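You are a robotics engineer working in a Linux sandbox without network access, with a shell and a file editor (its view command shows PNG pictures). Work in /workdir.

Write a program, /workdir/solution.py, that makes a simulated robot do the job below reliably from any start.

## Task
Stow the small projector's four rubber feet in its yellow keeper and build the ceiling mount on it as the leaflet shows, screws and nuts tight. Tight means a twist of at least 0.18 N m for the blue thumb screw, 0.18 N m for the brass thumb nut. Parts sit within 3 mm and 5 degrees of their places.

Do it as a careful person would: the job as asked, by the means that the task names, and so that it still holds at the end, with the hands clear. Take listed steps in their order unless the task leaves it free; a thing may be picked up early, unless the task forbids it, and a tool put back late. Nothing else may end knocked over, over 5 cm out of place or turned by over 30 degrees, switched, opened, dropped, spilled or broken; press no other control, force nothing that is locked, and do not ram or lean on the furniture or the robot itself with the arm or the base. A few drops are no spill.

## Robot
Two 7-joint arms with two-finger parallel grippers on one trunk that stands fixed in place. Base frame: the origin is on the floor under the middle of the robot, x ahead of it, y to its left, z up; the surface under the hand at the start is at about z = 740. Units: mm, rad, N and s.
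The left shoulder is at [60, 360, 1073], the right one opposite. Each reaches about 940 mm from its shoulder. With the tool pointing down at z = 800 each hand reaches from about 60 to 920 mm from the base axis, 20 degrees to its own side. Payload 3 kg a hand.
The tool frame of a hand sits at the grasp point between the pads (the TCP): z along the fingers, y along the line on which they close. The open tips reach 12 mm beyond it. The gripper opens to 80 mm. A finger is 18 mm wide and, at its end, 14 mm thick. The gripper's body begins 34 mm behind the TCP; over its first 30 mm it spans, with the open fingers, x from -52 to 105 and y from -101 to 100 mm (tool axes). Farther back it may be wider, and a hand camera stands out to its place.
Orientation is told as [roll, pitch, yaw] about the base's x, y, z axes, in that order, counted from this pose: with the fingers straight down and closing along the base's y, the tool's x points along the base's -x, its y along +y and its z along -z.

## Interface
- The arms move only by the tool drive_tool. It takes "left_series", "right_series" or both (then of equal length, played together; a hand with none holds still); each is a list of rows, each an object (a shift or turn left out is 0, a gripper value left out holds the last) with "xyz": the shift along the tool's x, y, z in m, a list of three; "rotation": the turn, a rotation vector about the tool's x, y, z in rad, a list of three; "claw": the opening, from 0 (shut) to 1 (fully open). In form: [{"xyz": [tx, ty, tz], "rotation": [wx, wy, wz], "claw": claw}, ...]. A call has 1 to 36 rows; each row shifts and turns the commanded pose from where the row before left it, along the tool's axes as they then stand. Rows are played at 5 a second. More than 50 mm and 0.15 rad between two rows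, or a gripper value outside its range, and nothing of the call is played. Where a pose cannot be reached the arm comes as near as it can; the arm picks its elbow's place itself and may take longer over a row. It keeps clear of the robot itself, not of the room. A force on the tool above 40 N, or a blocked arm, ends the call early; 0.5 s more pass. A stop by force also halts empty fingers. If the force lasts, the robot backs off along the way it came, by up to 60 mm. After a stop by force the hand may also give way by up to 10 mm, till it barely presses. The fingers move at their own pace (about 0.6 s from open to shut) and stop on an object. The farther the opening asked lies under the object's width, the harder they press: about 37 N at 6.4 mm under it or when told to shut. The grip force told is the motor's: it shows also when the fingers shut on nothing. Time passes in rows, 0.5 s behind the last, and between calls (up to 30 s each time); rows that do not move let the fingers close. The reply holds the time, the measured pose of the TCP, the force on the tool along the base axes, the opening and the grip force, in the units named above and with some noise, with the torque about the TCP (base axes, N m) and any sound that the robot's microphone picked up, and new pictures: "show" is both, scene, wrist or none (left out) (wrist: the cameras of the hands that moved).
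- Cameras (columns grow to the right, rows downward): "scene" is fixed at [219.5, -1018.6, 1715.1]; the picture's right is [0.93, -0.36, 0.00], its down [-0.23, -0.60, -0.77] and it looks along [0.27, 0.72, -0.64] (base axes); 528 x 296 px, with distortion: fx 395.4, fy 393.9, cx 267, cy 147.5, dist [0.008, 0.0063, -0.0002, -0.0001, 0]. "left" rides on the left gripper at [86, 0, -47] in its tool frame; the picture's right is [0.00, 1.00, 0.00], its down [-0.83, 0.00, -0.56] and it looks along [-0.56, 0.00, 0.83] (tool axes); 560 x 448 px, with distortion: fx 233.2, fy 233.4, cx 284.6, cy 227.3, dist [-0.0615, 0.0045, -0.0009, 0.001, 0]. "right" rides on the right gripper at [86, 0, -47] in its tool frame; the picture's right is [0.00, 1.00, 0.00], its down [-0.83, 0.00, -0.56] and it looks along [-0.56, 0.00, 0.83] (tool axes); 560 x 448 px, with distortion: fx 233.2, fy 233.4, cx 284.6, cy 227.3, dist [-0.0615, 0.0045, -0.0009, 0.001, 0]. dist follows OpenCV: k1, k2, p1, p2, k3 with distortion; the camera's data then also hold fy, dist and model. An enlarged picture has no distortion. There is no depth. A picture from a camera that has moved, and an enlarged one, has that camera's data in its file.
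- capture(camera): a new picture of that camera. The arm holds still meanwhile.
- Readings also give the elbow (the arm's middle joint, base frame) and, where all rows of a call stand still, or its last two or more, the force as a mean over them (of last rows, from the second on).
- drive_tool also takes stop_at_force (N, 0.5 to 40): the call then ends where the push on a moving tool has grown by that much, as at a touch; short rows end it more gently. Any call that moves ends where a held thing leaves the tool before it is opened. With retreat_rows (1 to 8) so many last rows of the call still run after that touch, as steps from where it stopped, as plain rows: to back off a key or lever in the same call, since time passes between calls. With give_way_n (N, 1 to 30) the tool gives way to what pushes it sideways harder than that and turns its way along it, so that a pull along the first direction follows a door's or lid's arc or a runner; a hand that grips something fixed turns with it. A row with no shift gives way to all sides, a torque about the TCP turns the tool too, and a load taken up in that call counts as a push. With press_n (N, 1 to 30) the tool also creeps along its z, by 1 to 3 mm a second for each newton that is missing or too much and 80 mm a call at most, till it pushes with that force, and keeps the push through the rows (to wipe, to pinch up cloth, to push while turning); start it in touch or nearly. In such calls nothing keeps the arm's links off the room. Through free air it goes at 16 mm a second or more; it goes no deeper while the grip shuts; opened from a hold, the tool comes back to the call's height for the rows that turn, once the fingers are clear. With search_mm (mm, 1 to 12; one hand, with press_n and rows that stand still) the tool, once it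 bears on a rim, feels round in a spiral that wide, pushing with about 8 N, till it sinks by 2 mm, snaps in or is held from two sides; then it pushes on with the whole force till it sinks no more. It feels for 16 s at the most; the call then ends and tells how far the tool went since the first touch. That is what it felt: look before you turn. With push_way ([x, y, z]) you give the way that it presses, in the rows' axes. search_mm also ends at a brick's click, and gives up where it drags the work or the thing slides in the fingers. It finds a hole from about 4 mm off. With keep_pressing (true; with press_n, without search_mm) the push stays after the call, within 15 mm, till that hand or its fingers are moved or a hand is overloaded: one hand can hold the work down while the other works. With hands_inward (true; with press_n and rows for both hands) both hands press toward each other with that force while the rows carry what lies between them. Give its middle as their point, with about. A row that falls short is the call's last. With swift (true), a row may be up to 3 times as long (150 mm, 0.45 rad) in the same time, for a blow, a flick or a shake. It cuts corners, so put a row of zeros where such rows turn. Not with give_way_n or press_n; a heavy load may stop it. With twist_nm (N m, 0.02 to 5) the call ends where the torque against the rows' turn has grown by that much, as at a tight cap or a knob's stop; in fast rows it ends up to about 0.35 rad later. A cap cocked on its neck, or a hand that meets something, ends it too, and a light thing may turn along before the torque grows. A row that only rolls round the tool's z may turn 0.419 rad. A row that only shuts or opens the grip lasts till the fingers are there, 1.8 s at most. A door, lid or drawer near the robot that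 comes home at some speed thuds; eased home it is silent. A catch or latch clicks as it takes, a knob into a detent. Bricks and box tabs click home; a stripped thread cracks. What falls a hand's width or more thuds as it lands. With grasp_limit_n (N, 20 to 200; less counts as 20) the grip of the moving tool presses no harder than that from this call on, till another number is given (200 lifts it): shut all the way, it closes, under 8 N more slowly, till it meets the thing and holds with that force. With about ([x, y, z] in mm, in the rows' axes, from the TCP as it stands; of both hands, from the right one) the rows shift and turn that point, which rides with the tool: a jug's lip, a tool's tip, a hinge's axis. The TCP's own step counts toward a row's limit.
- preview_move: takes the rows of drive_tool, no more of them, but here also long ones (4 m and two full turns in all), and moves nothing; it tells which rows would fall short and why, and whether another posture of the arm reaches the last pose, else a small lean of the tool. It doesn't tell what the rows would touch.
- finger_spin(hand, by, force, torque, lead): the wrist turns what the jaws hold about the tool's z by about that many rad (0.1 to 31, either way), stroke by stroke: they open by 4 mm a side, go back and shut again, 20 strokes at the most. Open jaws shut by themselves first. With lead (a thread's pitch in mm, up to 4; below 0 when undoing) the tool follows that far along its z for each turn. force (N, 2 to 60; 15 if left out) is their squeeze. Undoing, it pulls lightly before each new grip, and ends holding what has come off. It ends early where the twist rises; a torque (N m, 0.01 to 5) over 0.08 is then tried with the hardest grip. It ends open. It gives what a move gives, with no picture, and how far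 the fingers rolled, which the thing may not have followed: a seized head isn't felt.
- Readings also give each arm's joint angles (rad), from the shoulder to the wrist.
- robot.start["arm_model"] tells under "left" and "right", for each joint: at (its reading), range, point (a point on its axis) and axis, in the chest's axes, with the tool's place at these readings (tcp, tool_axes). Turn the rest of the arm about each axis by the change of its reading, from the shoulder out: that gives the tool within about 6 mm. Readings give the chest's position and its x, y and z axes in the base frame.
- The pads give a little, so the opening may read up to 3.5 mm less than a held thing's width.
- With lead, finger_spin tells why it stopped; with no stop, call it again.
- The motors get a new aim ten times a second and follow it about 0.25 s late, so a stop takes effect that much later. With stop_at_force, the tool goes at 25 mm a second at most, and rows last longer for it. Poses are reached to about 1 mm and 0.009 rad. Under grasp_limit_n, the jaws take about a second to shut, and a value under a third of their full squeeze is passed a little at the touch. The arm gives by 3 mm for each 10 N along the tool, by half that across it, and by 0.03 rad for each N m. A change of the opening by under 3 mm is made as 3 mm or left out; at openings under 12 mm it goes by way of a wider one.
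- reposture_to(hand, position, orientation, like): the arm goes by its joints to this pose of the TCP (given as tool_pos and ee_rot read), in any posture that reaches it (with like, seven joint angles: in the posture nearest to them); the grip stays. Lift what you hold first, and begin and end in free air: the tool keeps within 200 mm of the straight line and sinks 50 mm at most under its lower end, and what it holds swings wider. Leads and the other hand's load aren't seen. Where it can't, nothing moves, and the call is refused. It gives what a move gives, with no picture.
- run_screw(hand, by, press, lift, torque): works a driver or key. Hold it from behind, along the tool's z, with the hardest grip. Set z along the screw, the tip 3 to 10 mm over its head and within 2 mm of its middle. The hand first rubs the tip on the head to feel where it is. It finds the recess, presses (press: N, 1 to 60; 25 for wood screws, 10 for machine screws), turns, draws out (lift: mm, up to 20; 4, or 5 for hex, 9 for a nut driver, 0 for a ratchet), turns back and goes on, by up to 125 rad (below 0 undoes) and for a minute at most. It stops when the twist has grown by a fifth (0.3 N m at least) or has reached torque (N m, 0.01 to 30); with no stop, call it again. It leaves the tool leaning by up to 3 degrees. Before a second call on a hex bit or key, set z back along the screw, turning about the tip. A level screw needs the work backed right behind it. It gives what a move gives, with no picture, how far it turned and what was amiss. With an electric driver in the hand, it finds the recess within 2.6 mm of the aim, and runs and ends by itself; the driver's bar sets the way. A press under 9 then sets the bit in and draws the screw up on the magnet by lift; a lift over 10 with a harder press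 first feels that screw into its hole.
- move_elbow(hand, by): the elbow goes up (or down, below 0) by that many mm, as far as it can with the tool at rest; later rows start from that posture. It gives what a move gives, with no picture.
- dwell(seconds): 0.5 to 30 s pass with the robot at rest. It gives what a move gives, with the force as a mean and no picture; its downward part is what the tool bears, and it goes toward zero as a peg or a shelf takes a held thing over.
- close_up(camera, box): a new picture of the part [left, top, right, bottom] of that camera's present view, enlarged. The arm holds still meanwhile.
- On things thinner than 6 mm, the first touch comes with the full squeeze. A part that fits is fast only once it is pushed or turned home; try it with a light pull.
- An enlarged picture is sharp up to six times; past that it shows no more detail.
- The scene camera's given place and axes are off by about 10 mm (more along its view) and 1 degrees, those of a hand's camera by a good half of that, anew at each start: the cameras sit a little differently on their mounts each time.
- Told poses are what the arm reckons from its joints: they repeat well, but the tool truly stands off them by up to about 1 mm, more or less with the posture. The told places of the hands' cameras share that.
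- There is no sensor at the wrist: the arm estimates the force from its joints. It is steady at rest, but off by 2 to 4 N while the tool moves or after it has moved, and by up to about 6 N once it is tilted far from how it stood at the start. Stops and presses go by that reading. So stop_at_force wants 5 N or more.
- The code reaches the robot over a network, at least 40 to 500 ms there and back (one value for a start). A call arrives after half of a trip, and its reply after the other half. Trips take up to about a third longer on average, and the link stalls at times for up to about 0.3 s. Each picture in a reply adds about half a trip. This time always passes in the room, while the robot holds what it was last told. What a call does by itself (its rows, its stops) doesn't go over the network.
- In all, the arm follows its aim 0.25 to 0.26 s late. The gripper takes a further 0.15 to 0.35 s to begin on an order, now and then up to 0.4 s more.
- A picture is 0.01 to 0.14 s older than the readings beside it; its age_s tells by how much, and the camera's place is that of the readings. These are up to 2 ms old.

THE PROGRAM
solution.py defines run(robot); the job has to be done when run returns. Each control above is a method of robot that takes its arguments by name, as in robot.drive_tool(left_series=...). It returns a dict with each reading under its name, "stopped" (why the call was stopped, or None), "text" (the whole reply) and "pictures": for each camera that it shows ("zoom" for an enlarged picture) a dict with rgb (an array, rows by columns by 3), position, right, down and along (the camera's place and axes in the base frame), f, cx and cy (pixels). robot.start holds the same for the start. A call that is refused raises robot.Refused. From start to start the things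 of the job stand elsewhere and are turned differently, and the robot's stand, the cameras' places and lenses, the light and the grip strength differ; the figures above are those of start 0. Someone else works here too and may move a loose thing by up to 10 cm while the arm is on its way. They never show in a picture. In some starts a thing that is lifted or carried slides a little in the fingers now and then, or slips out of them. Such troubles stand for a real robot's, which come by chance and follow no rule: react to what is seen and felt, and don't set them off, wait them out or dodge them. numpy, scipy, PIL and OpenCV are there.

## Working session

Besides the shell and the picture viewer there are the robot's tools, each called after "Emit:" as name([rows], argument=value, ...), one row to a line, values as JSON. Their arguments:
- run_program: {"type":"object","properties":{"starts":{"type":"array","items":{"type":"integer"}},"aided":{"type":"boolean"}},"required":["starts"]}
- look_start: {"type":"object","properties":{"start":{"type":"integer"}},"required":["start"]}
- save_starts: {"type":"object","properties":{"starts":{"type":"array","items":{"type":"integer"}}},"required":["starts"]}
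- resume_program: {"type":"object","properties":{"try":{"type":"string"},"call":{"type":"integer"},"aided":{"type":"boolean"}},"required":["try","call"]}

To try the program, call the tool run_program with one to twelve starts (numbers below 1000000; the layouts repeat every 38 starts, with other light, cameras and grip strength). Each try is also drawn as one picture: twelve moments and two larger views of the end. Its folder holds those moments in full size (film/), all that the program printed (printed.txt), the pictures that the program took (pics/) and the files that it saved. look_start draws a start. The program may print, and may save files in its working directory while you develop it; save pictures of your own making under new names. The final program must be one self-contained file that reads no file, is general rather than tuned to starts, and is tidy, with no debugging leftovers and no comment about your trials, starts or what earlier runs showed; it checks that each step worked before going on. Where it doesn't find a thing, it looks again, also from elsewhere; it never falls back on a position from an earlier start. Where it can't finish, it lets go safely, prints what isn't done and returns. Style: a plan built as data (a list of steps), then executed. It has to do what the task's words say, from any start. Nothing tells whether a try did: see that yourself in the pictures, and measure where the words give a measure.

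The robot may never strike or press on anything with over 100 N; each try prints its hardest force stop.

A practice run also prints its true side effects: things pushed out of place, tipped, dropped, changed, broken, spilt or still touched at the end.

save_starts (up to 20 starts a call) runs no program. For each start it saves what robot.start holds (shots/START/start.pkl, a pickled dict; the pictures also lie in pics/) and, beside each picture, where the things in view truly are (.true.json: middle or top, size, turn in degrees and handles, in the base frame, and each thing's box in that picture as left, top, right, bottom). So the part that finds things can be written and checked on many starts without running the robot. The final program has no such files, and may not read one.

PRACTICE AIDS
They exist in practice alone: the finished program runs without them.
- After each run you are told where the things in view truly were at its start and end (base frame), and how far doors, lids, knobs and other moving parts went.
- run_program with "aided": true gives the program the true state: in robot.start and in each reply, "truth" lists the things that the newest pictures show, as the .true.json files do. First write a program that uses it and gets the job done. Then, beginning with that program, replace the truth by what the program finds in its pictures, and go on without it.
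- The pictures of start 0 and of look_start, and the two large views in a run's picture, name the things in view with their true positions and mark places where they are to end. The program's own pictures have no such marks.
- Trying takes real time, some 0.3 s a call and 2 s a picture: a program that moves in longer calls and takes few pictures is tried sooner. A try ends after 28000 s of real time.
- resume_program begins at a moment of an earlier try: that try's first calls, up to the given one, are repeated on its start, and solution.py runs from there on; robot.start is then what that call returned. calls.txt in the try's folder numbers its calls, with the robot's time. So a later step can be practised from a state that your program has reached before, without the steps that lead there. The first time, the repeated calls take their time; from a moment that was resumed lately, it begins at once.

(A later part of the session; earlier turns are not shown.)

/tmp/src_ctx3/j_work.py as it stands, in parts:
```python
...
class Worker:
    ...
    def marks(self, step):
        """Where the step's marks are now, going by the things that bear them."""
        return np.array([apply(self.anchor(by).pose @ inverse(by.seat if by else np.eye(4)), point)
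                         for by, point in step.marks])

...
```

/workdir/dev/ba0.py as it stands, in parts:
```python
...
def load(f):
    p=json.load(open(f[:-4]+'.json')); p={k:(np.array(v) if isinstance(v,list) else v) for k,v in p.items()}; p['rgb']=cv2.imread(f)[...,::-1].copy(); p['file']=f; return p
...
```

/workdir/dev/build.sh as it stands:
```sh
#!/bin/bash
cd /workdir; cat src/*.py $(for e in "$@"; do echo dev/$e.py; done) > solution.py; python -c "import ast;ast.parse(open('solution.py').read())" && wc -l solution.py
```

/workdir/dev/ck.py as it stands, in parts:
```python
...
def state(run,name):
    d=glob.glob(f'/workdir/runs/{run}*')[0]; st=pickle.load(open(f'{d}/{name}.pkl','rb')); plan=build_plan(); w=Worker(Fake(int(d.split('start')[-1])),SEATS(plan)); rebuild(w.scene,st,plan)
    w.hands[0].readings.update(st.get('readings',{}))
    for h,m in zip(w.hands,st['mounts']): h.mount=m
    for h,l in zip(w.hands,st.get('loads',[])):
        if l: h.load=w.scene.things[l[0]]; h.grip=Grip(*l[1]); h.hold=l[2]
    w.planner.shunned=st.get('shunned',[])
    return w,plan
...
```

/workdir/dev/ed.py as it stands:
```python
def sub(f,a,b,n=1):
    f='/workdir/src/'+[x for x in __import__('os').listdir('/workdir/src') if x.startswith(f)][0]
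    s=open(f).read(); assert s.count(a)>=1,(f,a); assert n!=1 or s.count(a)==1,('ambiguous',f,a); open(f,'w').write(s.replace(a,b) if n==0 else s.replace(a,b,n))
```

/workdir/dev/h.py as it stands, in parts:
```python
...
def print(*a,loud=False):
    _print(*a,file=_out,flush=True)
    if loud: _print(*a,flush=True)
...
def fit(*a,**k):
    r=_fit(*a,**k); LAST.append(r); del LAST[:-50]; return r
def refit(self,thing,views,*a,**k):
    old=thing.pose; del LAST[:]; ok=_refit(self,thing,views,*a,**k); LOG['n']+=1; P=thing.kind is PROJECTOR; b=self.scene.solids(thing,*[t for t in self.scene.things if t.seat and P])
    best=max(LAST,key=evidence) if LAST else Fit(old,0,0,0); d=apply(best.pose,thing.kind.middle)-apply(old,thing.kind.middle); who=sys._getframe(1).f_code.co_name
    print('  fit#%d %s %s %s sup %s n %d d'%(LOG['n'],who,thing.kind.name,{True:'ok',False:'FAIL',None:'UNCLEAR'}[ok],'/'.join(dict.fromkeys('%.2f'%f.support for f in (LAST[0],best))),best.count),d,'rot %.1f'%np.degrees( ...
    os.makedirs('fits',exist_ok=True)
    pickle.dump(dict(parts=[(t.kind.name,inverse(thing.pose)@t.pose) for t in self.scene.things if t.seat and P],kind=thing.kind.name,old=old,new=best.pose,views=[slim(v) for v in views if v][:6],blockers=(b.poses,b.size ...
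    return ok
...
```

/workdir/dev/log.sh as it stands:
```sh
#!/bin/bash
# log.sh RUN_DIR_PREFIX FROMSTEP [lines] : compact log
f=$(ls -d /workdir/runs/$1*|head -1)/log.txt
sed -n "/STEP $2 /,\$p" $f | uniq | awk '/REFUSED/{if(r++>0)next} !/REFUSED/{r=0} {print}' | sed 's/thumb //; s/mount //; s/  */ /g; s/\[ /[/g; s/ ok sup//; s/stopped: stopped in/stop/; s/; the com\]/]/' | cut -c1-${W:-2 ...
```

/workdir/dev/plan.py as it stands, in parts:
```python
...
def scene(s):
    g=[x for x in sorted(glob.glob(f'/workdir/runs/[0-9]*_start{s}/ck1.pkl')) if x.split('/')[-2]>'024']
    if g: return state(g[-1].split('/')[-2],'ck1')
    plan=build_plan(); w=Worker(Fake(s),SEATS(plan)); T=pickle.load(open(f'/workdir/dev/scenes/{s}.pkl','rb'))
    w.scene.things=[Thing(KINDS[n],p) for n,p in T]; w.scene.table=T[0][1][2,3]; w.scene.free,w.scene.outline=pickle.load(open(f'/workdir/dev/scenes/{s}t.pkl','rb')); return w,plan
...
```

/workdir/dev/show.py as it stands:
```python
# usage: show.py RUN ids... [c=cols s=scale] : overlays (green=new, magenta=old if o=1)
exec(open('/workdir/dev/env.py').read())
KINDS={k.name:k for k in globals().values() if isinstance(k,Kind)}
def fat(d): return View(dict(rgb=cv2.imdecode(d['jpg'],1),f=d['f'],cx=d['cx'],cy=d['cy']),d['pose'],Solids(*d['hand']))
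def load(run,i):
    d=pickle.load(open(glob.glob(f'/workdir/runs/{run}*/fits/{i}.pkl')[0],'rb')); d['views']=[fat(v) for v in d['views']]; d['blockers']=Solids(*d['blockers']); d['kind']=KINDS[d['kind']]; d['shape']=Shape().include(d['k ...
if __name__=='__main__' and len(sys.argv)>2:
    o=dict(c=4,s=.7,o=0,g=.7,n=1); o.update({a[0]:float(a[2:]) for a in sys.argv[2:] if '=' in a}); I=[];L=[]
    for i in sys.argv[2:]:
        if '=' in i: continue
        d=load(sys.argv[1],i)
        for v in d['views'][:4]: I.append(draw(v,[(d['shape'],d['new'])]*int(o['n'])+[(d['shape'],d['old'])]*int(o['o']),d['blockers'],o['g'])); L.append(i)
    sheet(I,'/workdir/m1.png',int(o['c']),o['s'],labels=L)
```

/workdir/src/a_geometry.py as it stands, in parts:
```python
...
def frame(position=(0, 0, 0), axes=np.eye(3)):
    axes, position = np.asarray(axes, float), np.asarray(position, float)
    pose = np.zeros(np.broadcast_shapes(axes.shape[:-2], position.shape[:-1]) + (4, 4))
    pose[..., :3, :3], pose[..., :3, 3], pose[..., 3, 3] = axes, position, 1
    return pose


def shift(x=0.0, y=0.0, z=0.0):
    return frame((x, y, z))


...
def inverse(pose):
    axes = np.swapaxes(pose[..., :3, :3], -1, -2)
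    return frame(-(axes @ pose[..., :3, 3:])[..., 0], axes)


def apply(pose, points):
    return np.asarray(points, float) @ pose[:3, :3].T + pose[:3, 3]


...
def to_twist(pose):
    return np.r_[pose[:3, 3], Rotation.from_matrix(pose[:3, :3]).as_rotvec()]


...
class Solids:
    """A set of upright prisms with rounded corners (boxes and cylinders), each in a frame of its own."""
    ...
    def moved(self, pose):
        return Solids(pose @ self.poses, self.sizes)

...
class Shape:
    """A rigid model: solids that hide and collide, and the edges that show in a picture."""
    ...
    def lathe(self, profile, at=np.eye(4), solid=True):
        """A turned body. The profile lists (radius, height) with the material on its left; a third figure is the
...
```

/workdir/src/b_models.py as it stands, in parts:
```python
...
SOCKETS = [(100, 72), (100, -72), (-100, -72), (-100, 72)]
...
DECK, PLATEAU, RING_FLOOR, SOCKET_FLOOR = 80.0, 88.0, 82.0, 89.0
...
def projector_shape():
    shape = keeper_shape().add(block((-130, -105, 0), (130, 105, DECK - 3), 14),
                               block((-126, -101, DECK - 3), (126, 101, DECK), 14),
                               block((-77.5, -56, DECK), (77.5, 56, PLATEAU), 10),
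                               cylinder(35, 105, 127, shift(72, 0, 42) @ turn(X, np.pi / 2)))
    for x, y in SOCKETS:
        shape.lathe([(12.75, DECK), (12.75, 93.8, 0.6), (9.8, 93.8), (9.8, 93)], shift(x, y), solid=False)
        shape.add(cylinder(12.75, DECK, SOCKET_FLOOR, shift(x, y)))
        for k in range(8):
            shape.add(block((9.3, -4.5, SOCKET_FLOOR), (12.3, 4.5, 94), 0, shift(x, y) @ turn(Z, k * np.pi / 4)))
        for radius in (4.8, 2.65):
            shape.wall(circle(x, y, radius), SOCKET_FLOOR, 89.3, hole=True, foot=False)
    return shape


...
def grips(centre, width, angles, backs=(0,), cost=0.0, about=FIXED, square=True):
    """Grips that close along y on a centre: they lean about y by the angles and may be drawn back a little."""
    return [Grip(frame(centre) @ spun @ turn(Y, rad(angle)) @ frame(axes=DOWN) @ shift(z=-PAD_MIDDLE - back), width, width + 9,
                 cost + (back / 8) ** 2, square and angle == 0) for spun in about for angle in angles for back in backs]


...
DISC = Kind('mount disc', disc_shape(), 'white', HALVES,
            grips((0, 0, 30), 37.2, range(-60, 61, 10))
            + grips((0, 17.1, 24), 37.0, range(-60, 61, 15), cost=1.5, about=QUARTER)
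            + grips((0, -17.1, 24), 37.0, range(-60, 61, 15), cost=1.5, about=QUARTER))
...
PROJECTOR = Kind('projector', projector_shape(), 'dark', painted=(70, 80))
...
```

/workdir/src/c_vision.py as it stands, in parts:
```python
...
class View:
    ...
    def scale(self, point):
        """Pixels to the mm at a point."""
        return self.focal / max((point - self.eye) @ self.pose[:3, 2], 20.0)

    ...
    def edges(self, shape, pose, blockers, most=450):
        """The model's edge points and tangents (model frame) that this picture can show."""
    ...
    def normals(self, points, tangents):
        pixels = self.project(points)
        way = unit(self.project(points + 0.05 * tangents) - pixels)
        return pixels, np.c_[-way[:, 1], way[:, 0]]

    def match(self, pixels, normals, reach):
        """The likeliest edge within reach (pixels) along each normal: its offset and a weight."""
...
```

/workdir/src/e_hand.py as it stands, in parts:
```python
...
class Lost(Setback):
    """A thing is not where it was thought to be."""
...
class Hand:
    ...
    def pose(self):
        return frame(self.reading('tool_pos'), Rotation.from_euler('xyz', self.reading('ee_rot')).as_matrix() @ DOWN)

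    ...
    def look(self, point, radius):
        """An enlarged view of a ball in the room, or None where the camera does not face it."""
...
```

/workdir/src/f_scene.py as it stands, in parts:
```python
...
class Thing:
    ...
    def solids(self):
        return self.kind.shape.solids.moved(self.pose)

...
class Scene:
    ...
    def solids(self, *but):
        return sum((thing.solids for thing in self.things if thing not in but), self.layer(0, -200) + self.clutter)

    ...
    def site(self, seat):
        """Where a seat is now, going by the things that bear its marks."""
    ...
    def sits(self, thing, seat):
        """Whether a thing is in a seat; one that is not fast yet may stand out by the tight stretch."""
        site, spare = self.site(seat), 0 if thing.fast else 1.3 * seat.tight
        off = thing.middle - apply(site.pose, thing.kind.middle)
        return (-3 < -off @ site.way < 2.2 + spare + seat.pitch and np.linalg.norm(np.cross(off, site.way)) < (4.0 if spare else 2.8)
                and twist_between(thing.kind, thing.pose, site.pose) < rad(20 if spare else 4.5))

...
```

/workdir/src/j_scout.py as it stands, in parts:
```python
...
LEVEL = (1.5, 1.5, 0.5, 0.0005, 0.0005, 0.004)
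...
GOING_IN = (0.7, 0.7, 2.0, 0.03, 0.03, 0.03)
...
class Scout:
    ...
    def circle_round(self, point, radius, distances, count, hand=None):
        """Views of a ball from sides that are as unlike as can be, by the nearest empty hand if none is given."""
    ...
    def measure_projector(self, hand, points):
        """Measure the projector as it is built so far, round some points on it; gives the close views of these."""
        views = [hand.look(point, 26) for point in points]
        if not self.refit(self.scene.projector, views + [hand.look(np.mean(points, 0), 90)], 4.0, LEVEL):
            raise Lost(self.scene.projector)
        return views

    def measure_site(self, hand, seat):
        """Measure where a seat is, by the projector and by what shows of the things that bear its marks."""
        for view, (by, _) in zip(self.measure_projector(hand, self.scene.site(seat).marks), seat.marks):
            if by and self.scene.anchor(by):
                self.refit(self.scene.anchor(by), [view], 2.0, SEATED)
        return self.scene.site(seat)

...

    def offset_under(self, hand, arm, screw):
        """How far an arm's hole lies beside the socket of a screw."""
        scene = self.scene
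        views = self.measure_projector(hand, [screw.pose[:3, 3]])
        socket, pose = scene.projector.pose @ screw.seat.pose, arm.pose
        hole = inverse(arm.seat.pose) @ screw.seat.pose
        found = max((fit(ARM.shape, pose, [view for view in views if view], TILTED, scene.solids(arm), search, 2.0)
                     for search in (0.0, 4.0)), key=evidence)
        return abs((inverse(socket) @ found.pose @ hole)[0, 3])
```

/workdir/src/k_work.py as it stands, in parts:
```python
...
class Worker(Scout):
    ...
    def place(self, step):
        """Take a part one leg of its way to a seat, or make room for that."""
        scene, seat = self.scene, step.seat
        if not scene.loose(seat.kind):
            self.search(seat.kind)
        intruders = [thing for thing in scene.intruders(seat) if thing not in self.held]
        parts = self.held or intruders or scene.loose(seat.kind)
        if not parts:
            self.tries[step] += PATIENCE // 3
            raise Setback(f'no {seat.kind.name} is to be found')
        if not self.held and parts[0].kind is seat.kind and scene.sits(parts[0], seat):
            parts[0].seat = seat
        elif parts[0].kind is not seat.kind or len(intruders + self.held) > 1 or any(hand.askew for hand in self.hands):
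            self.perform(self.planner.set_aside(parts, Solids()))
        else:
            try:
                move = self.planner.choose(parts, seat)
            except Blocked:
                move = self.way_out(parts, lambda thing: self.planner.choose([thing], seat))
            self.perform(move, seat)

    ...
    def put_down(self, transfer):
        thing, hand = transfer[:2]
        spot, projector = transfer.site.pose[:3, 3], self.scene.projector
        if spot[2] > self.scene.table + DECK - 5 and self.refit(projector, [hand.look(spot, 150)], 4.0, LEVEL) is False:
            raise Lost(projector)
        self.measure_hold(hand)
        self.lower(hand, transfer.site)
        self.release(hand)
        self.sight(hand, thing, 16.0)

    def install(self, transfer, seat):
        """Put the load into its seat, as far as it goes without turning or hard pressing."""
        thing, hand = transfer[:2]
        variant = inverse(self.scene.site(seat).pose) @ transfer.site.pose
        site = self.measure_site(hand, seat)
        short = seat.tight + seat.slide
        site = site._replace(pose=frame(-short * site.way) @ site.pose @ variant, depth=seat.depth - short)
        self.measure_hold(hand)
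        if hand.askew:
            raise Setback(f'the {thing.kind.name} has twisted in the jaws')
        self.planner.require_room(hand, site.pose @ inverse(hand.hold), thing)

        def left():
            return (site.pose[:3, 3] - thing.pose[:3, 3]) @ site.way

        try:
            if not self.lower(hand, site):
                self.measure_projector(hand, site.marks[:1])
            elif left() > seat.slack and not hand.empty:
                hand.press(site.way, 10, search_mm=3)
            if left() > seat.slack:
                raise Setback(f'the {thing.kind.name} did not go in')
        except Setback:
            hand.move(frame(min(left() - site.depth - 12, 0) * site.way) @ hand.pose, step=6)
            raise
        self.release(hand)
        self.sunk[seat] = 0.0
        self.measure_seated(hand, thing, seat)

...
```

View /workdir/m1.png

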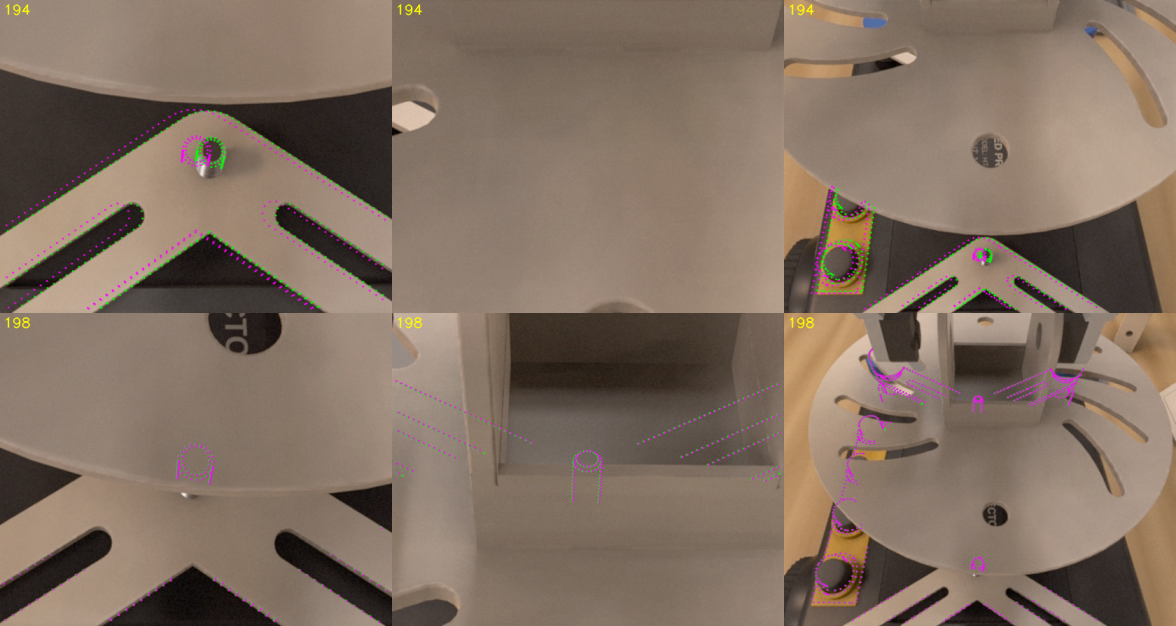

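```bash
cd /workdir && cat > dev/t.py <<'E'
exec(open('/workdir/dev/ck.py').read())
a=load('039_start22',197)['views'][0]; b=load('039_start22',198)['views'][2]
I=[cv2.resize(v.rgb,None,fx=1.2,fy=1.2) for v in (a,b)]
cv2.imwrite('/workdir/m1.png',np.hstack(I)[...,::-1])
for n in ('sb2','ck30','sb3'):
    st=pickle.load(open('/workdir/runs/039_start22/%s.pkl'%n,'rb')); r=st['readings']; print(n,{k:v for k,v in r.items() if k.startswith('right_') and k[6:] in('tool_pos','ee_rot','ft_force','finger_gap','grip_force','ft_torque')})
E
python dev/t.py
```

```text
sb2 {'right_tool_pos': [637.1, 42.6, 953.4], 'right_ee_rot': [-0.002, 0.0, 1.608], 'right_ft_force': [-1.5, 0.5, -1.8], 'right_ft_torque': [-0.12, -0.27, 0.04], 'right_finger_gap': 46.2, 'right_grip_force': 0.2}
ck30 {'right_tool_pos': [379.9, -470.4, 1098.8], 'right_ee_rot': [0.002, -0.002, 0.002], 'right_ft_force': [-0.6, -0.6, -4.0], 'right_ft_torque': [-0.1, -0.12, -0.12], 'right_finger_gap': 46.2, 'right_grip_force': 0.0}
sb3 {'right_tool_pos': [620.6, -375.0, 824.7], 'right_ee_rot': [0.004, 0.021, -0.333], 'right_ft_force': [-0.8, -0.5, -0.9], 'right_ft_torque': [-0.13, -0.31, 0.12], 'right_finger_gap': 37.2, 'right_grip_force': 19.8}
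```

View /workdir/m1.png

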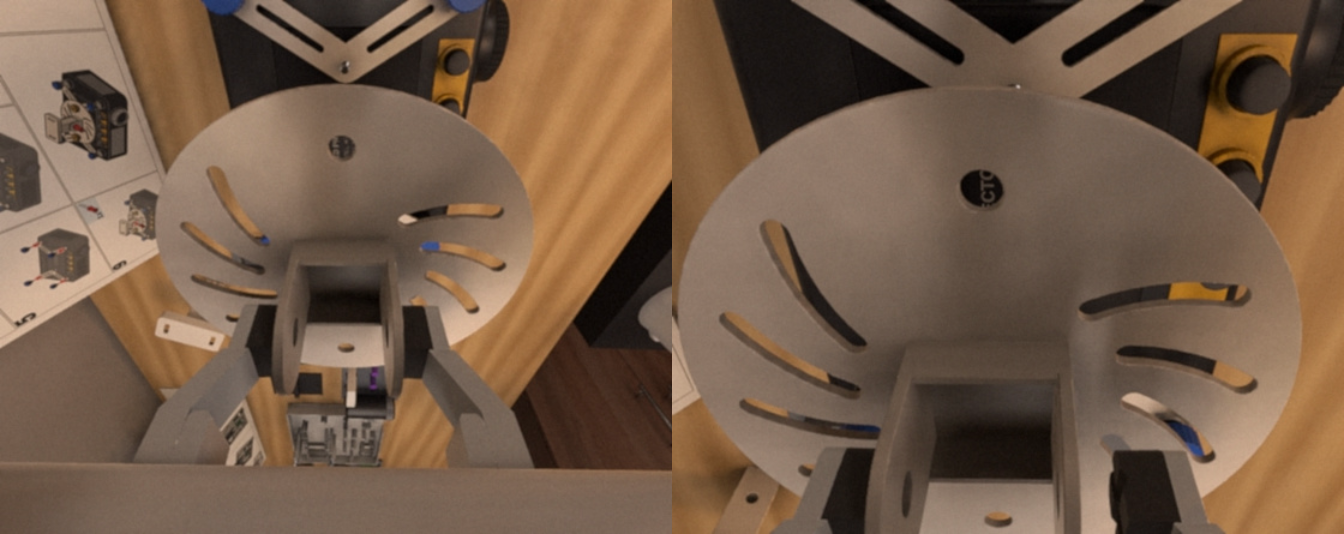

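```bash
cd /workdir && cat > dev/t.py <<'E'
exec(open('/workdir/dev/ck.py').read())
w,plan=state('039_start22','sb2'); h=w.hands[1]
d=load('039_start22',197); b=load('039_start22',198)['views']
hold=inverse(d['views'][0].pose@inverse(h.mount))@d['new']; print('held',to_twist(hold@frame(axes=inverse(hold)[:3,:3].round()))*[1,1,1,57,57,57])
for dy in(-4.5,4.5):
    f=fit(DISC.shape,h.pose@shift(y=dy)@hold,b[2:],(4,4,4,.05,.05,.05),Solids(),6,4); f=fit(DISC.shape,f.pose,b,(4,4,4,.05,.05,.05),Solids(),0,1.5); H=inverse(h.pose)@f.pose
    print(f.support,to_twist(H@frame(axes=inverse(hold)[:3,:3].round()))*[1,1,1,57,57,57],apply(H,[[0,18.6,27],[0,-18.6,27]]))
v=b[2].rgb; cv2.imwrite('/workdir/m1.png',cv2.resize(np.hstack([v[360:,100:220],v[360:,340:460]]),None,fx=4,fy=4,interpolation=cv2.INTER_CUBIC)[...,::-1]*2)
E
python dev/t.py
```

```text
held [-0.83 -0.16 33.28 -0.21  0.04 -0.08]
0.6755123456896631 [-1.02 -4.57 33.24 -0.19  0.04 -0.1 ] [[ -1.01  13.94   6.17]
 [ -1.07 -23.26   6.3 ]]
0.6755587128376238 [-1.02 -4.57 33.24 -0.19  0.04 -0.1 ] [[ -1.01  13.94   6.17]
 [ -1.07 -23.26   6.3 ]]
```

View /workdir/m1.png

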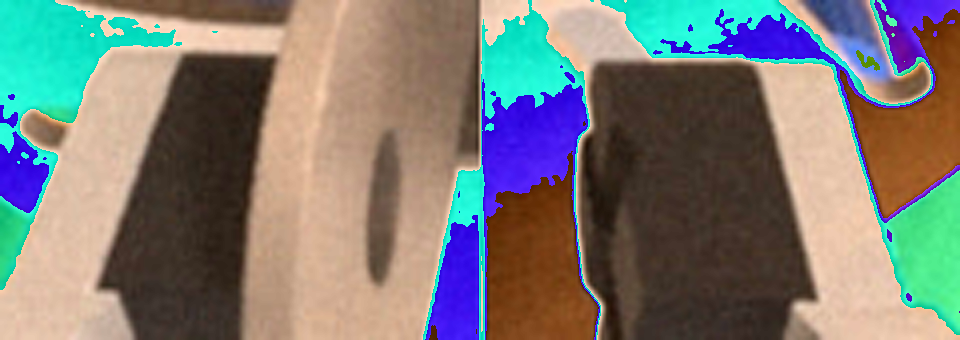

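```bash
cd /workdir && sed -n 108,124p runs/039_start20/log.txt | cut -c1-170; echo; sed -n 26,38p runs/039_start22/log.txt | cut -c1-170; echo; grep -B8 -A3 "348 drive" runs/038_start17/log.txt | cut -c1-170
```

```text
  fit#44 measure_projector projector ok sup 0.80 n 465 d [0.4  0.19 1.08] rot 0.4
  fit#45 measure_hold rubber foot ok sup 0.88 n 53 d [-0.31 -0.29 -0.24] rot 1.1
   lowered NO TOUCH [ 0.51  0.06 -0.28] [-1.2 -3.1  5.6]
  fit#46 measure_projector projector ok sup 0.78 n 363 d [ 0.07  0.71 -0.27] rot 0.1
  fit#47 measure_projector projector ok sup 0.75/0.76 n 463 d [ 0.01 -0.39 -0.12] rot 0.0
  fit#48 measure_seated rubber foot ok sup 0.90 n 83 d [0.82 0.35 0.55] rot 0.7
   sits True out 3.55 aside 0.89 angle 0.7
== checkpoint step 9 call 343 t 458.0 cpu 72
STEP 9 press rubber foot 4 in the keeper
   [346 drive_tool STOP: stopped in row 15 (left hand): the force on the tool passed its limit at 67 N (the readings are from after the stop); the commanded pose is now t
  fit#49 measure_projector projector ok sup 0.70 n 547 d [0.13 0.5  0.02] rot 0.1
  fit#50 measure_seated rubber foot ok sup 0.85 n 58 d [ 0.79  0.4  -1.93] rot 0.2
   sits True out 1.07 aside 0.89 angle 0.2
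  fit#51 measure_projector projector ok sup 0.74 n 551 d [ 0.07  0.18 -0.07] rot 0.0
  fit#52 measure_seated rubber foot ok sup 0.91 n 56 d [ 0.62  0.25 -0.07] rot 0.3
   sits True out -0.07 aside 0.67 angle 0.3
== checkpoint step 10 call 360 t 480.4 cpu 73

   lowered NO TOUCH [ 0.05 -0.33 -0.81] [ 2.2 -0.8  3.2]
  fit#5 measure_projector projector ok sup 0.72 n 381 d [-0.25  0.42 -0.4 ] rot 0.1
  fit#6 measure_projector projector ok sup 0.79 n 561 d [-0.29  0.62  0.23] rot 0.0
  fit#7 measure_seated rubber foot ok sup 0.93 n 63 d [-0.44 -0.01  0.27] rot 0.4
   sits True out 3.27 aside 0.44 angle 0.4
== checkpoint step 3 call 142 t 160.4 cpu 59
STEP 3 press rubber foot 1 in the keeper
   [145 drive_tool STOP: stopped in row 15 (left hand): the force on the tool passed its limit at 40 N (the readings are from after the stop); the commanded pose is now t
  fit#8 measure_projector projector ok sup 0.76 n 606 d [ 0.3  -0.35  0.29] rot 0.0
  fit#9 measure_seated rubber foot ok sup 0.91 n 55 d [-0.5   0.08 -1.76] rot 0.3
   sits True out 1.24 aside 0.50 angle 0.3
  fit#10 measure_projector projector ok sup 0.79 n 606 d [-0.17 -0.1  -0.32] rot 0.0
  fit#11 measure_seated rubber foot ok sup 0.92 n 55 d [-0.28 -0.09  0.76] rot 0.4

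  fit#30 measure_projector projector ok sup 0.76 n 608 d [ 1.01  0.19 -0.17] rot 0.2
  fit#31 measure_seated rubber foot ok sup 0.68/0.89 n 69 d [ 0.63 -0.53 -1.56] rot 12.6
   sits True out 1.44 aside 0.82 angle 12.6
== checkpoint step 5 call 339 t 445.0 cpu 67
STEP 5 press rubber foot 2 in the keeper
  fit#32 measure_projector projector ok sup 0.69 n 645 d [-0.14  0.13 -0.24] rot 0.0
  fit#33 measure_seated rubber foot ok sup 0.77 n 62 d [-0.13  0.36 -0.15] rot 0.8
   sits True out 2.85 aside 0.38 angle 0.8
   [348 drive_tool STOP: stopped in row 3 (left hand): the force on the tool passed its limit at 40 N (the readings are from after the stop); the commanded pose is now th
  fit#34 measure_projector projector ok sup 0.58/0.59 n 509 d [-0.46 -0.31 -0.48] rot 0.1
  fit#35 measure_seated rubber foot ok sup 0.88 n 60 d [ 0.18  0.21 -0.49] rot 1.4
   sits True out 2.51 aside 0.27 angle 1.4
```

```bash
cd /workdir && W=170 bash dev/log.sh 039_start20 20 26; echo; W=170 bash dev/log.sh 039_start19 17 14; echo; W=170 bash dev/log.sh 039_start19 12 14;  echo; W=170 bash dev/log.sh 039_start22 20 20
```

```text
STEP 20 place screw 4 in its socket
 sits False out -92.68 aside 361.54 angle 89.9
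 transfer screw right [762. -464. 753.] -> [779. -103. 848.] final lean [16, 75] w 25.8 cpu 90
 fit#136 sight screw 0.63 n 275 d [0.6 -0.77 -0.16] rot 0.5
 gap 24.0 grip 35.9
 fit#137 measure_hold screw 0.59 n 224 d [0. -0.14 -0.47] rot 0.6
 fit#138 measure_projector projector 0.50/0.51 n 464 d [-0.08 0.23 0.18] rot 0.1
 fit#139 measure_site spacer 0.97 n 34 d [0.02 0.05 0. ] rot 0.0
 fit#140 measure_hold screw 0.70 n 224 d [-0.02 0.05 0.06] rot 0.4
 lowered NO TOUCH [-0.33 0.1 -1.27] [1.8 -1.4 2. ]
 fit#141 measure_projector projector UNCLEAR sup 0.35 n 130 d [0.35 0.22 -0.3 ] rot 0.0
 SETBACK sb1 call 607: the projector is not seen where it should be @ place>install>measure_projector
 fit#142 locate_projector projector 0.65/0.66 n 1022 d [-0.4 -0.04 0.44] rot 0.2
 projector moved by 0.8
 transfer screw right [366. -470. 1090.] -> [779. -102. 848.] final lean [0, 75] w 25.8 cpu 95
 fit#143 measure_projector projector 0.38/0.50 n 474 d [0.78 0.73 0.35] rot 0.2
 fit#144 measure_site spacer 0.99 n 35 d [0.02 -0.08 -0. ] rot 0.0
 fit#145 measure_hold screw 0.76 n 222 d [0.09 -0. -0. ] rot 1.1
 lowered NO TOUCH [-0.04 -0.26 -1.69] [0.5 -2.3 1.6]
 fit#146 measure_projector projector UNCLEAR sup 0.35 n 144 d [0.11 -0.54 -0.57] rot 0.0
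 SETBACK sb2 call 633: the projector is not seen where it should be @ place>install>measure_projector
 fit#147 locate_projector projector 0.66 n 1025 d [-0.95 -0.82 0.13] rot 0.1
 projector moved by 1.5
 transfer screw right [365. -470. 1090.] -> [779. -103. 848.] final lean [0, 75] w 25.8 cpu 100
 fit#148 measure_projector projector 0.48 n 490 d [0.66 0.49 0.35] rot 0.0
 fit#149 measure_site spacer 0.91 n 36 d [0.25 0.33 -0. ] rot 0.0

STEP 17 place screw 1 in its socket
 sits False out -92.86 aside 229.15 angle 89.8
 transfer screw right [330. 178. 752.] -> [696. -97. 848.] final lean [45, 45] w 25.8 cpu 128
 REFUSED after 549 reposture_to was refused: it found no way there; nothing moved right [0.53 0.18 0.01 1.89 -0.33 1.41 -0.4 ] -> [1.28 1.04 0.1 1.15 -0.57 1.61 -0.53]
 SETBACK sb2 call 554: the right arm finds no clear path @ place>pick>hover_over>travel>follow_path>follow_path>follow_path>follow_path>follow_path
 transfer screw right [634. -183. 761.] -> [696. -97. 848.] final lean [5, 90] w 25.8 cpu 130
 fit#115 sight screw 0.76 n 192 d [-0.27 -0.61 0.06] rot 0.3
 gap 23.9 grip 44.3
 fit#116 measure_hold screw 0.80 n 86 d [-0.04 0.25 -0.03] rot 0.3
 fit#117 measure_projector projector 0.82 n 446 d [0.43 0.67 -0.37] rot 0.0
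 fit#118 measure_site spacer UNCLEAR sup 0.00 n 0 d [0. 0. 0.] rot 0.0
 fit#119 measure_hold screw 0.78 n 87 d [-0.08 0.08 -0.21] rot 0.2
 lowered NO TOUCH [0.12 -0.59 -2.19] [1.1 -0.2 -2.9]
 fit#120 measure_projector projector 0.76 n 375 d [0.05 -0.15 0.23] rot 0.0

STEP 12 place spacer 2 in its socket
 sits False out -87.87 aside 215.21 angle 0.5
 transfer spacer right [380. 44. 749.] -> [554. -111. 828.] final lean [0, 0] w 16.7 cpu 119
 fit#67 sight spacer FAIL sup 0.00 n 173 d [0.13 0.02 -0. ] rot 0.0
 SETBACK sb1 call 413: the spacer is not seen where it should be @ place>pick>sight
 fit#68 look_about screw 0.77 n 788 d [-0.78 0.59 -1.31] rot 0.8
 find#12 spacer x1 4v 1s 0.72(438,-17,749 0°)
 transfer spacer left [351. -182. 750.] -> [554. -111. 828.] final lean [0, 0] w 16.7 cpu 121
 fit#69 sight spacer 0.82 n 173 d [-1.1 -0.65 0.06] rot 0.5
 gap 15.0 grip 44.4
 fit#70 measure_hold spacer 0.88 n 122 d [-0.15 -0.25 -0.25] rot 0.5
 fit#71 measure_projector projector 0.49/0.73 n 499 d [-0.38 -1.57 0.73] rot 0.0
 fit#72 measure_hold spacer 0.82 n 123 d [0.04 -0.11 -0.12] rot 0.4
 lowered NO TOUCH [0.34 -0.22 0.19] [-1.3 1.8 6.4]

STEP 20 place screw 4 in its socket
 sits False out -85.97 aside 333.73 angle 90.4
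 transfer screw left [562. -155. 761.] -> [704. 147. 848.] final lean [7, 89] w 25.8 cpu 94
 fit#139 sight screw 0.30/0.73 n 265 d [-1.6 1.17 0.43] rot 0.2
 gap 23.8 grip 40.1
 fit#140 measure_hold screw 0.73 n 238 d [-0.13 -0.39 0.35] rot 0.3
 fit#141 measure_projector projector 0.67 n 545 d [0.09 0.59 -0.16] rot 0.1
 fit#142 measure_site spacer 0.59 n 94 d [0.42 0.25 0.11] rot 0.0
 fit#143 measure_hold screw 0.67 n 237 d [-0.01 0.11 -0.19] rot 0.4
 lowered NO TOUCH [0.24 0.56 -2.6 ] [0.7 -1.7 -3.8]
 fit#144 measure_projector projector 0.74/0.76 n 77 d [0.71 0.32 -0.31] rot 0.0
 fit#145 measure_projector projector 0.74 n 349 d [0.02 -0.94 0.14] rot 0.3
 fit#146 measure_site spacer 0.91 n 22 d [-0.07 -0.43 -0. ] rot 0.0
 fit#147 measure_seated screw UNCLEAR sup 0.26/0.39 n 75 d [0.79 -0.6 -6.06] rot 13.1
 SETBACK sb1 call 606: the screw is not seen where it should be @ place>install>measure_seated
 fit#148 locate_projector projector 0.58 n 1030 d [-0.63 0.2 -0.9 ] rot 0.2
 projector moved by 1.4
 fit#149 look_about arm tray 0.71 n 1239 d [0.23 -0.1 0.44] rot 0.1
 fit#150 look_about post stand 0.78 n 1313 d [-0.78 -0.28 0.32] rot 0.3
 find#12 screw x1 4v 6s 0.85(702,136,853 28°)
```

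```bash
cd /workdir; for r in 035_start2 035_start3 035_start6 035_start7; do grep -h "pressed\|passed its limit" runs/$r/log.txt | cut -c1-120 | tr '\n' ';'; echo; done; grep -n "def press_home" -A16 bak/c9a/k_work.py 2>/dev/null | head -30; ls bak
```

```text
   pressed z 850.80 [-10.1   6.5  30.5];   pressed z 850.70 [-8.6  4.2 29. ];   pressed z 850.40 [-10.5  -9.1  30.3];   pressed z 850.40 [-11.1  -5.   31.8];
   [148 drive_tool STOP: stopped in row 8 (left hand): the force on the tool passed its limit at 61 N (the readings are ;   pressed z 851.40 [1.1 1.6 0.9];   pressed z 850.90 [-11.6   4.2  28.9];   pressed z 850.70 [-9.7  6.6 28.5];   pressed z 850.70 [-10.4   5.9  29.2];   pressed z 850.70 [-7.8  7.  27.9];
   pressed z 851.00 [-9.9  4.2 30.4];   pressed z 855.20 [-2.2  1.8 30.6];   pressed z 854.00 [-8.2  6.  29.9];   pressed z 853.80 [-9.5  6.9 29.8];   pressed z 850.90 [-11.6   7.9  29.8];   pressed z 851.10 [-7.2 -6.6 28.3];   pressed z 851.20 [-4.6 -5.5 29.1];
   pressed z 850.60 [-11.2   5.5  30.1];   pressed z 850.50 [-8.6 -5.1 30.3];   pressed z 850.60 [-12.1  -4.4  30.3];   pressed z 850.80 [-11.    5.9  30.1];
296:    def press_home(self, hand, grip, pose, thing):
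297-        """Press on a part's top with the shut fingertips."""
298-        if hand.pose[2, 2] > -0.999 or np.linalg.norm((hand.pose - pose)[:2, 3]) > 10 or self.planner.shunned:
299-            self.hover_over(hand, pose, grip)
300-            self.measure_seated(hand, thing, thing.seat)
301-        top = thing.solids.bounds()[1][:, 2].max()
302-        above = frame(np.r_[self.scene.site(thing.seat).pose[:2, 3], top + TIP + 5], hand.pose[:3, :3])
303-        hand.jaws(0)
304-        hand.move(above, step=20)
305-        hand.press(-Z, 30)
306-        thing.fast = hand.reading('ft_force')[2] > 26 and hand.pose[2, 3] > above[2, 3] - 15
307-        hand.move(above @ shift(z=-HOVER), step=15, rest=1)
308-        hand.jaws(grip.opening)
309-        self.measure_seated(hand, thing, thing.seat)
310-
311-    def centre_arm(self, hand, grip, pose, screw):
312-        """Pinch an arm's leg where it belongs, so that its end drops round the spacer's step if it has ridden up."""
c10a
c11a
c5a
c6a
c6b
c7a
c8a
c8b
c9a
```

```bash
cd /workdir && python dev/show.py 039_start20 141 143 c=4 s=.55
```

```text
(no output)
```

View /workdir/m1.png

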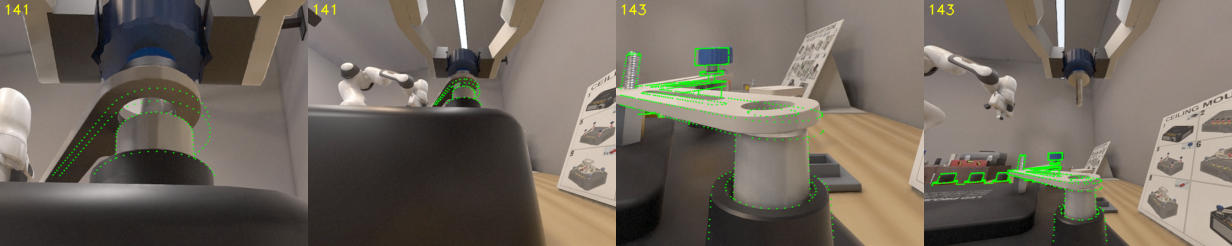

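```bash
cd /workdir && cat src/c_vision.py | sed -n 1,130p
```

```text
# ------------------------------------------------------------------------------------------------ vision

Fit = namedtuple('Fit', 'pose support count information')


# Each colour as the means and spreads of its hues (see below), counted from those of the table's wood.
COLOURS = [('wood', (0, 0, -0.05), (0.04, 0.07, 0.5)), ('wood', (-0.04, 0.09, -0.3), (0.03, 0.05, 0.3)),
           ('white', (-0.155, 0.285, 0.3), (0.035, 0.05, 0.28)), ('white', (-0.1, 0.2, 0.05), (0.035, 0.05, 0.3)),
           ('grey', (-0.22, 0.38, -0.2), (0.035, 0.04, 0.22)), ('dark', (-0.18, 0.38, -1.1), (0.07, 0.09, 0.35)),
           ('dark', (0, 0.05, -1.9), (0.1, 0.2, 0.35)), ('yellow', (0.08, -0.75, -0.2), (0.12, 0.3, 0.7)),
           ('blue', (-0.7, 1.1, -0.6), (0.25, 0.28, 0.6)), ('red', (1.0, 0.22, -0.9), (0.28, 0.16, 0.5))]
SHRINK = 3  # colours are judged in a picture this much smaller
SHAPE_DOUBT = 0.4  # a model's edges may be this far off the real ones
SIZE_DOUBT = 0.1  # a model may be this much too large or small, which makes it seem nearer or farther


def hues(rgb):
    """For each pixel the logarithms of red over green, of blue over green, and of green."""
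    red, green, blue = np.moveaxis(np.log(rgb.astype(np.float32) + 4), -1, 0)
    return np.stack([red - green, blue - green, green], -1)


class View:
    """An undistorted picture with its camera's pose, the solids of the hand that took it and its hues of wood."""

    def __init__(self, picture, pose, hand=Solids(), wood=0.0):
        self.rgb = np.ascontiguousarray(picture['rgb'])
        self.focal, self.centre = picture['f'], np.array([picture['cx'], picture['cy']])
        self.size = np.array(self.rgb.shape[1::-1])
        self.pose, self.hand, self.wood = pose, hand, wood
        self.cache = {}

    @property
    def eye(self):
        return self.pose[:3, 3]

    def project(self, points):
        local = (np.asarray(points, float) - self.eye) @ self.pose[:3, :3]
        return self.centre + self.focal * local[..., :2] / np.maximum(local[..., 2:], 1.0)

    def scale(self, point):
        """Pixels to the mm at a point."""
        return self.focal / max((point - self.eye) @ self.pose[:3, 2], 20.0)

    def inside(self, pixels, border=3):
        return ((pixels >= border) & (pixels <= self.size - 1 - border)).all(-1)

    def share(self, colour):
        """How likely each pixel of the small picture has a colour."""
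        if 'colours' not in self.cache:
            small = cv2.resize(self.rgb, None, fx=1 / SHRINK, fy=1 / SHRINK, interpolation=cv2.INTER_AREA)
            found = hues(small) - self.wood
            odds = np.array([(1 + (((found - mean) / spread) ** 2).sum(-1) / 8) ** -5.5 / np.prod(spread) ** 0.5
                             for _, mean, spread in COLOURS], np.float32)
            self.cache['colours'] = odds / (odds.sum(0) + 0.02)
        return self.cache['colours'][[name == colour for name, _, _ in COLOURS]].sum(0)

    def share_at(self, colour, points):
        """How likely each of some points in the room shows in a colour."""
        share = self.share(colour)
        columns, rows = np.clip(self.project(points) / SHRINK, 0, np.array(share.shape[::-1]) - 1).astype(int).T
        return share[rows, columns]

    def small_lens(self):
        """The matrix that takes a direction (base axes) to its pixel in the small picture."""
        x, y = self.centre - (SHRINK - 1) / 2
        return np.array([[self.focal, 0, x], [0, self.focal, y], [0, 0, SHRINK]]) @ self.pose[:3, :3].T

    def heights(self, solids):
        """For each pixel of the small picture, the height at which its ray meets the solids (0 where it doesn't)."""
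        key = solids.poses.tobytes() + self.pose.tobytes()
        if key not in self.cache:
            found = np.zeros(self.share('wood').shape, np.float32)
            pixels = self.project(solids.hulls()) / SHRINK
            boxes = np.clip([pixels.min(1) - 3, pixels.max(1) + 4], 0, found.shape[::-1]).astype(int)
            for k in np.flatnonzero((boxes[1] > boxes[0]).all(1)):
                rows, columns = np.mgrid[boxes[0, k, 1]:boxes[1, k, 1], boxes[0, k, 0]:boxes[1, k, 0]].reshape(2, -1)
                rays = unit(np.c_[columns, rows, np.ones(len(rows))] @ np.linalg.inv(self.small_lens()).T)
                length = Solids(solids.poses[k], solids.sizes[k]).hits(self.eye, self.eye + rays, -2.0)
                height = np.where(np.isfinite(length), self.eye[2] + np.minimum(length, 1e4) * rays[:, 2], 0)
                found[rows, columns] = np.maximum(found[rows, columns], height)
            self.cache[key] = found if found.any() else 0.0
        return self.cache[key]

    def contrast(self, pixels, normals, blur):
        """Relative colour step across the given normals (one for each row of pixels)."""
        if blur not in self.cache:
            image = self.rgb.astype(np.float32)
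            light = cv2.GaussianBlur(image.mean(-1), (0, 0), 4 + 2 * blur) + 14
            smooth = cv2.GaussianBlur(image, (0, 0), blur)
            gx, gy = (cv2.Sobel(smooth, -1, *d, scale=np.hypot(blur, 0.9) * 2.5 / 8) for d in ((1, 0), (0, 1)))
            self.cache[blur] = np.dstack([(gx * gx - gy * gy).mean(-1), 2 * (gx * gy).mean(-1)]) / light[..., None] ** 2
        tensor = cv2.remap(self.cache[blur], pixels.astype(np.float32), None, cv2.INTER_LINEAR)
        nx, ny = normals[:, :1], normals[:, 1:]
        return np.sqrt(np.maximum(tensor[..., 0] * (nx * nx - ny * ny) + tensor[..., 1] * 2 * nx * ny, 0))

    def edges(self, shape, pose, blockers, most=450):
        """The model's edge points and tangents (model frame) that this picture can show."""
        points, tangents = shape.facing(apply(inverse(pose), self.eye))
        world = apply(pose, points)
        keep = np.flatnonzero(self.inside(self.project(world), 5))
        if len(keep) > most:
            keep = keep[np.linspace(0, len(keep) - 1, most).astype(int)]
        if len(keep):
            middle = world[keep].mean(0)
            span = np.linalg.norm(world[keep] - middle, axis=1).max()
            others = blockers + self.hand
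            line = middle + np.linspace(0, 1, 24)[:, None] * (self.eye - middle)
            close = others.distances(line).min(1) < span + 12
            others = Solids(others.poses[close], others.sizes[close])
            keep = keep[(shape.solids.moved(pose) + others).hits(self.eye, world[keep]) > 0.999]
        return points[keep], tangents[keep]

    def normals(self, points, tangents):
        pixels = self.project(points)
        way = unit(self.project(points + 0.05 * tangents) - pixels)
        return pixels, np.c_[-way[:, 1], way[:, 0]]

    def match(self, pixels, normals, reach):
        """The likeliest edge within reach (pixels) along each normal: its offset and a weight."""
        offsets = np.arange(-int(reach) - 2, int(reach) + 3)
        line = pixels[:, None] + offsets[:, None] * normals[:, None]
        aside = 2.0 * normals[:, None, ::-1] * [-1, 1]
        profile = sum(self.contrast(line + k * aside, normals, 1.0) for k in (-1, 0, 1)) / 3
        left, mid, right = profile[:, :-2], profile[:, 1:-1], profile[:, 2:]
        firm = np.clip(mid - 0.02, 0, None) / (mid + 0.09) * ((mid >= left) & (mid > right))
        k = (firm * np.exp(-0.5 * (offsets[1:-1] / (0.8 * reach)) ** 2)).argmax(1)
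        left, mid, right, firm = (a[np.arange(len(k)), k] for a in (left, mid, right, firm))
```

```bash
cd /workdir && cat > dev/t.py <<'E'
exec(open('/workdir/dev/ck.py').read())
# boss outline: which base radius / top radius has most support
r=np.random.default_rng(0); F=[]
for run in ('039_start20','039_start18','039_start19','038_start8'):
    ids=[int(l.split('#')[1].split()[0]) for l in open(glob.glob(f'/workdir/runs/{run}*/log.txt')[0]) if 'measure_projector' in l and ' ok ' in l]
    F+=[load(run,i) for i in r.choice(ids,14,replace=False)]
for r0,r1 in ((12.75,12.75),(13.5,12.75),(14.25,12.75),(15,12.75),(14.25,12.5),(15,12.5),(14.25,13)):
    sh=Shape()
    for x,y in SOCKETS: sh.lathe([(r0,DECK),(r1,93.8)],shift(x,y),solid=False)
    num=den=0
    for d in F:
        for v in d['views']:
            p,t=v.edges(sh,d['new'],d['blockers']+Solids(d['shape'].solids.poses[-len(d['shape'].solids)+len(PROJECTOR.shape.solids):],d['shape'].solids.sizes[-len(d['shape'].solids)+len(PROJECTOR.shape.solids):]).moved(d['new']) if d['parts'] else d['blockers'])
            if len(p):
                w=apply(d['new'],p); px,n=v.normals(w,t@d['new'][:3,:3].T); s=v.scale(w.mean(0))
                if s>2.5: o,wt=v.match(px,n,2*s); num+=(wt*np.exp(-(o/s/.5)**2)).sum(); den+=len(p)
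    print(r0,r1,num/den,den)
E
python dev/t.py
```

```text
12.75 12.75 0.434849221013602 1035
13.5 12.75 0.45431906194958044 1026
14.25 12.75 0.25913102807350363 1013
15 12.75 0.17999462819715323 1005
14.25 12.5 0.3122022408899947 1001
15 12.5 0.22032451912727133 983
14.25 13 0.1876995442200252 1033
```

```bash
cd /workdir && cat > dev/t.py <<'E'
exec(open('/workdir/dev/ed.py').read())
sub('b', "[(12.75, DECK), (12.75, 93.8, 0.6)", "[(13.4, DECK), (12.75, 93.8, 0.6)")
sub('b', "            grips((0, 0, 30), 37.2, range(-60, 61, 10))\n", "            grips((0, 0, 38), 37.2, range(-60, 61, 10))  # above the pin's holes, in which a pad could catch\n")
sub('k', """        spot, projector = transfer.site.pose[:3, 3], self.scene.projector
        if spot[2] > self.scene.table + DECK - 5 and self.refit(projector, [hand.look(spot, 150)], 4.0, LEVEL) is False:
            raise Lost(projector)
""", """        if transfer.site.pose[2, 3] > self.scene.table + DECK - 5:
            self.check_projector(hand, transfer.site.pose[:3, 3])
""")
sub('k', "self.measure_projector(hand, site.marks[:1])", "self.check_projector(hand, site.marks[0])")
sub('k', """            parts[0].seat = seat
""", """            self.confirm(parts[0], seat)
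""")
sub('j', """    def measure_site(self""", """    def check_projector(self, hand, point):
        \"\"\"Make sure that the projector has not gone from under a point.\"\"\"
        if self.refit(self.scene.projector, [hand.look(point, radius) for radius in (26, 120)], 4.0, LEVEL) is False:
            raise Lost(self.scene.projector)

    def measure_site(self""")
sub('j', """    def offset_under(self""", """    def confirm(self, thing, seat):
        \"\"\"Look from several sides at a thing that seems to be in a seat already, and note whether it is.\"\"\"
        if not self.refit(thing, self.circle_round(thing.middle, thing.kind.radius + 10, (220,), 3), 4.0, GOING_IN):
            raise Lost(thing)
        thing.seat = seat if self.scene.sits(thing, seat) else None

    def offset_under(self""")
E
python dev/t.py && bash dev/build.sh h && timeout 500 python dev/sim.py 22 23 2>&1 | cut -c1-400
```

```text
2698 solution.py
22 stretch 723  16s fo fo fo fo PULL(l 19mm 2deg) ar>stop! sp sp sp sp ar ar sc28/59 sc31/59 sc7/90 sc>stop sc45/45 di nu nu po pi28/29
Traceback (most recent call last):
  File "/workdir/dev/sim.py", line 31, in <module>
    w,plan=scene(s); w.n=s; miss={k.name:w.scene.missing(k) for k in STOCK if w.scene.missing(k)}; s0=w.planner.stretch(w.scene.projector.pose)
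           ~~~~~^^^
  File "<string>", line 6, in scene
FileNotFoundError: [Errno 2] No such file or directory: '/workdir/dev/scenes/23.pkl'
```

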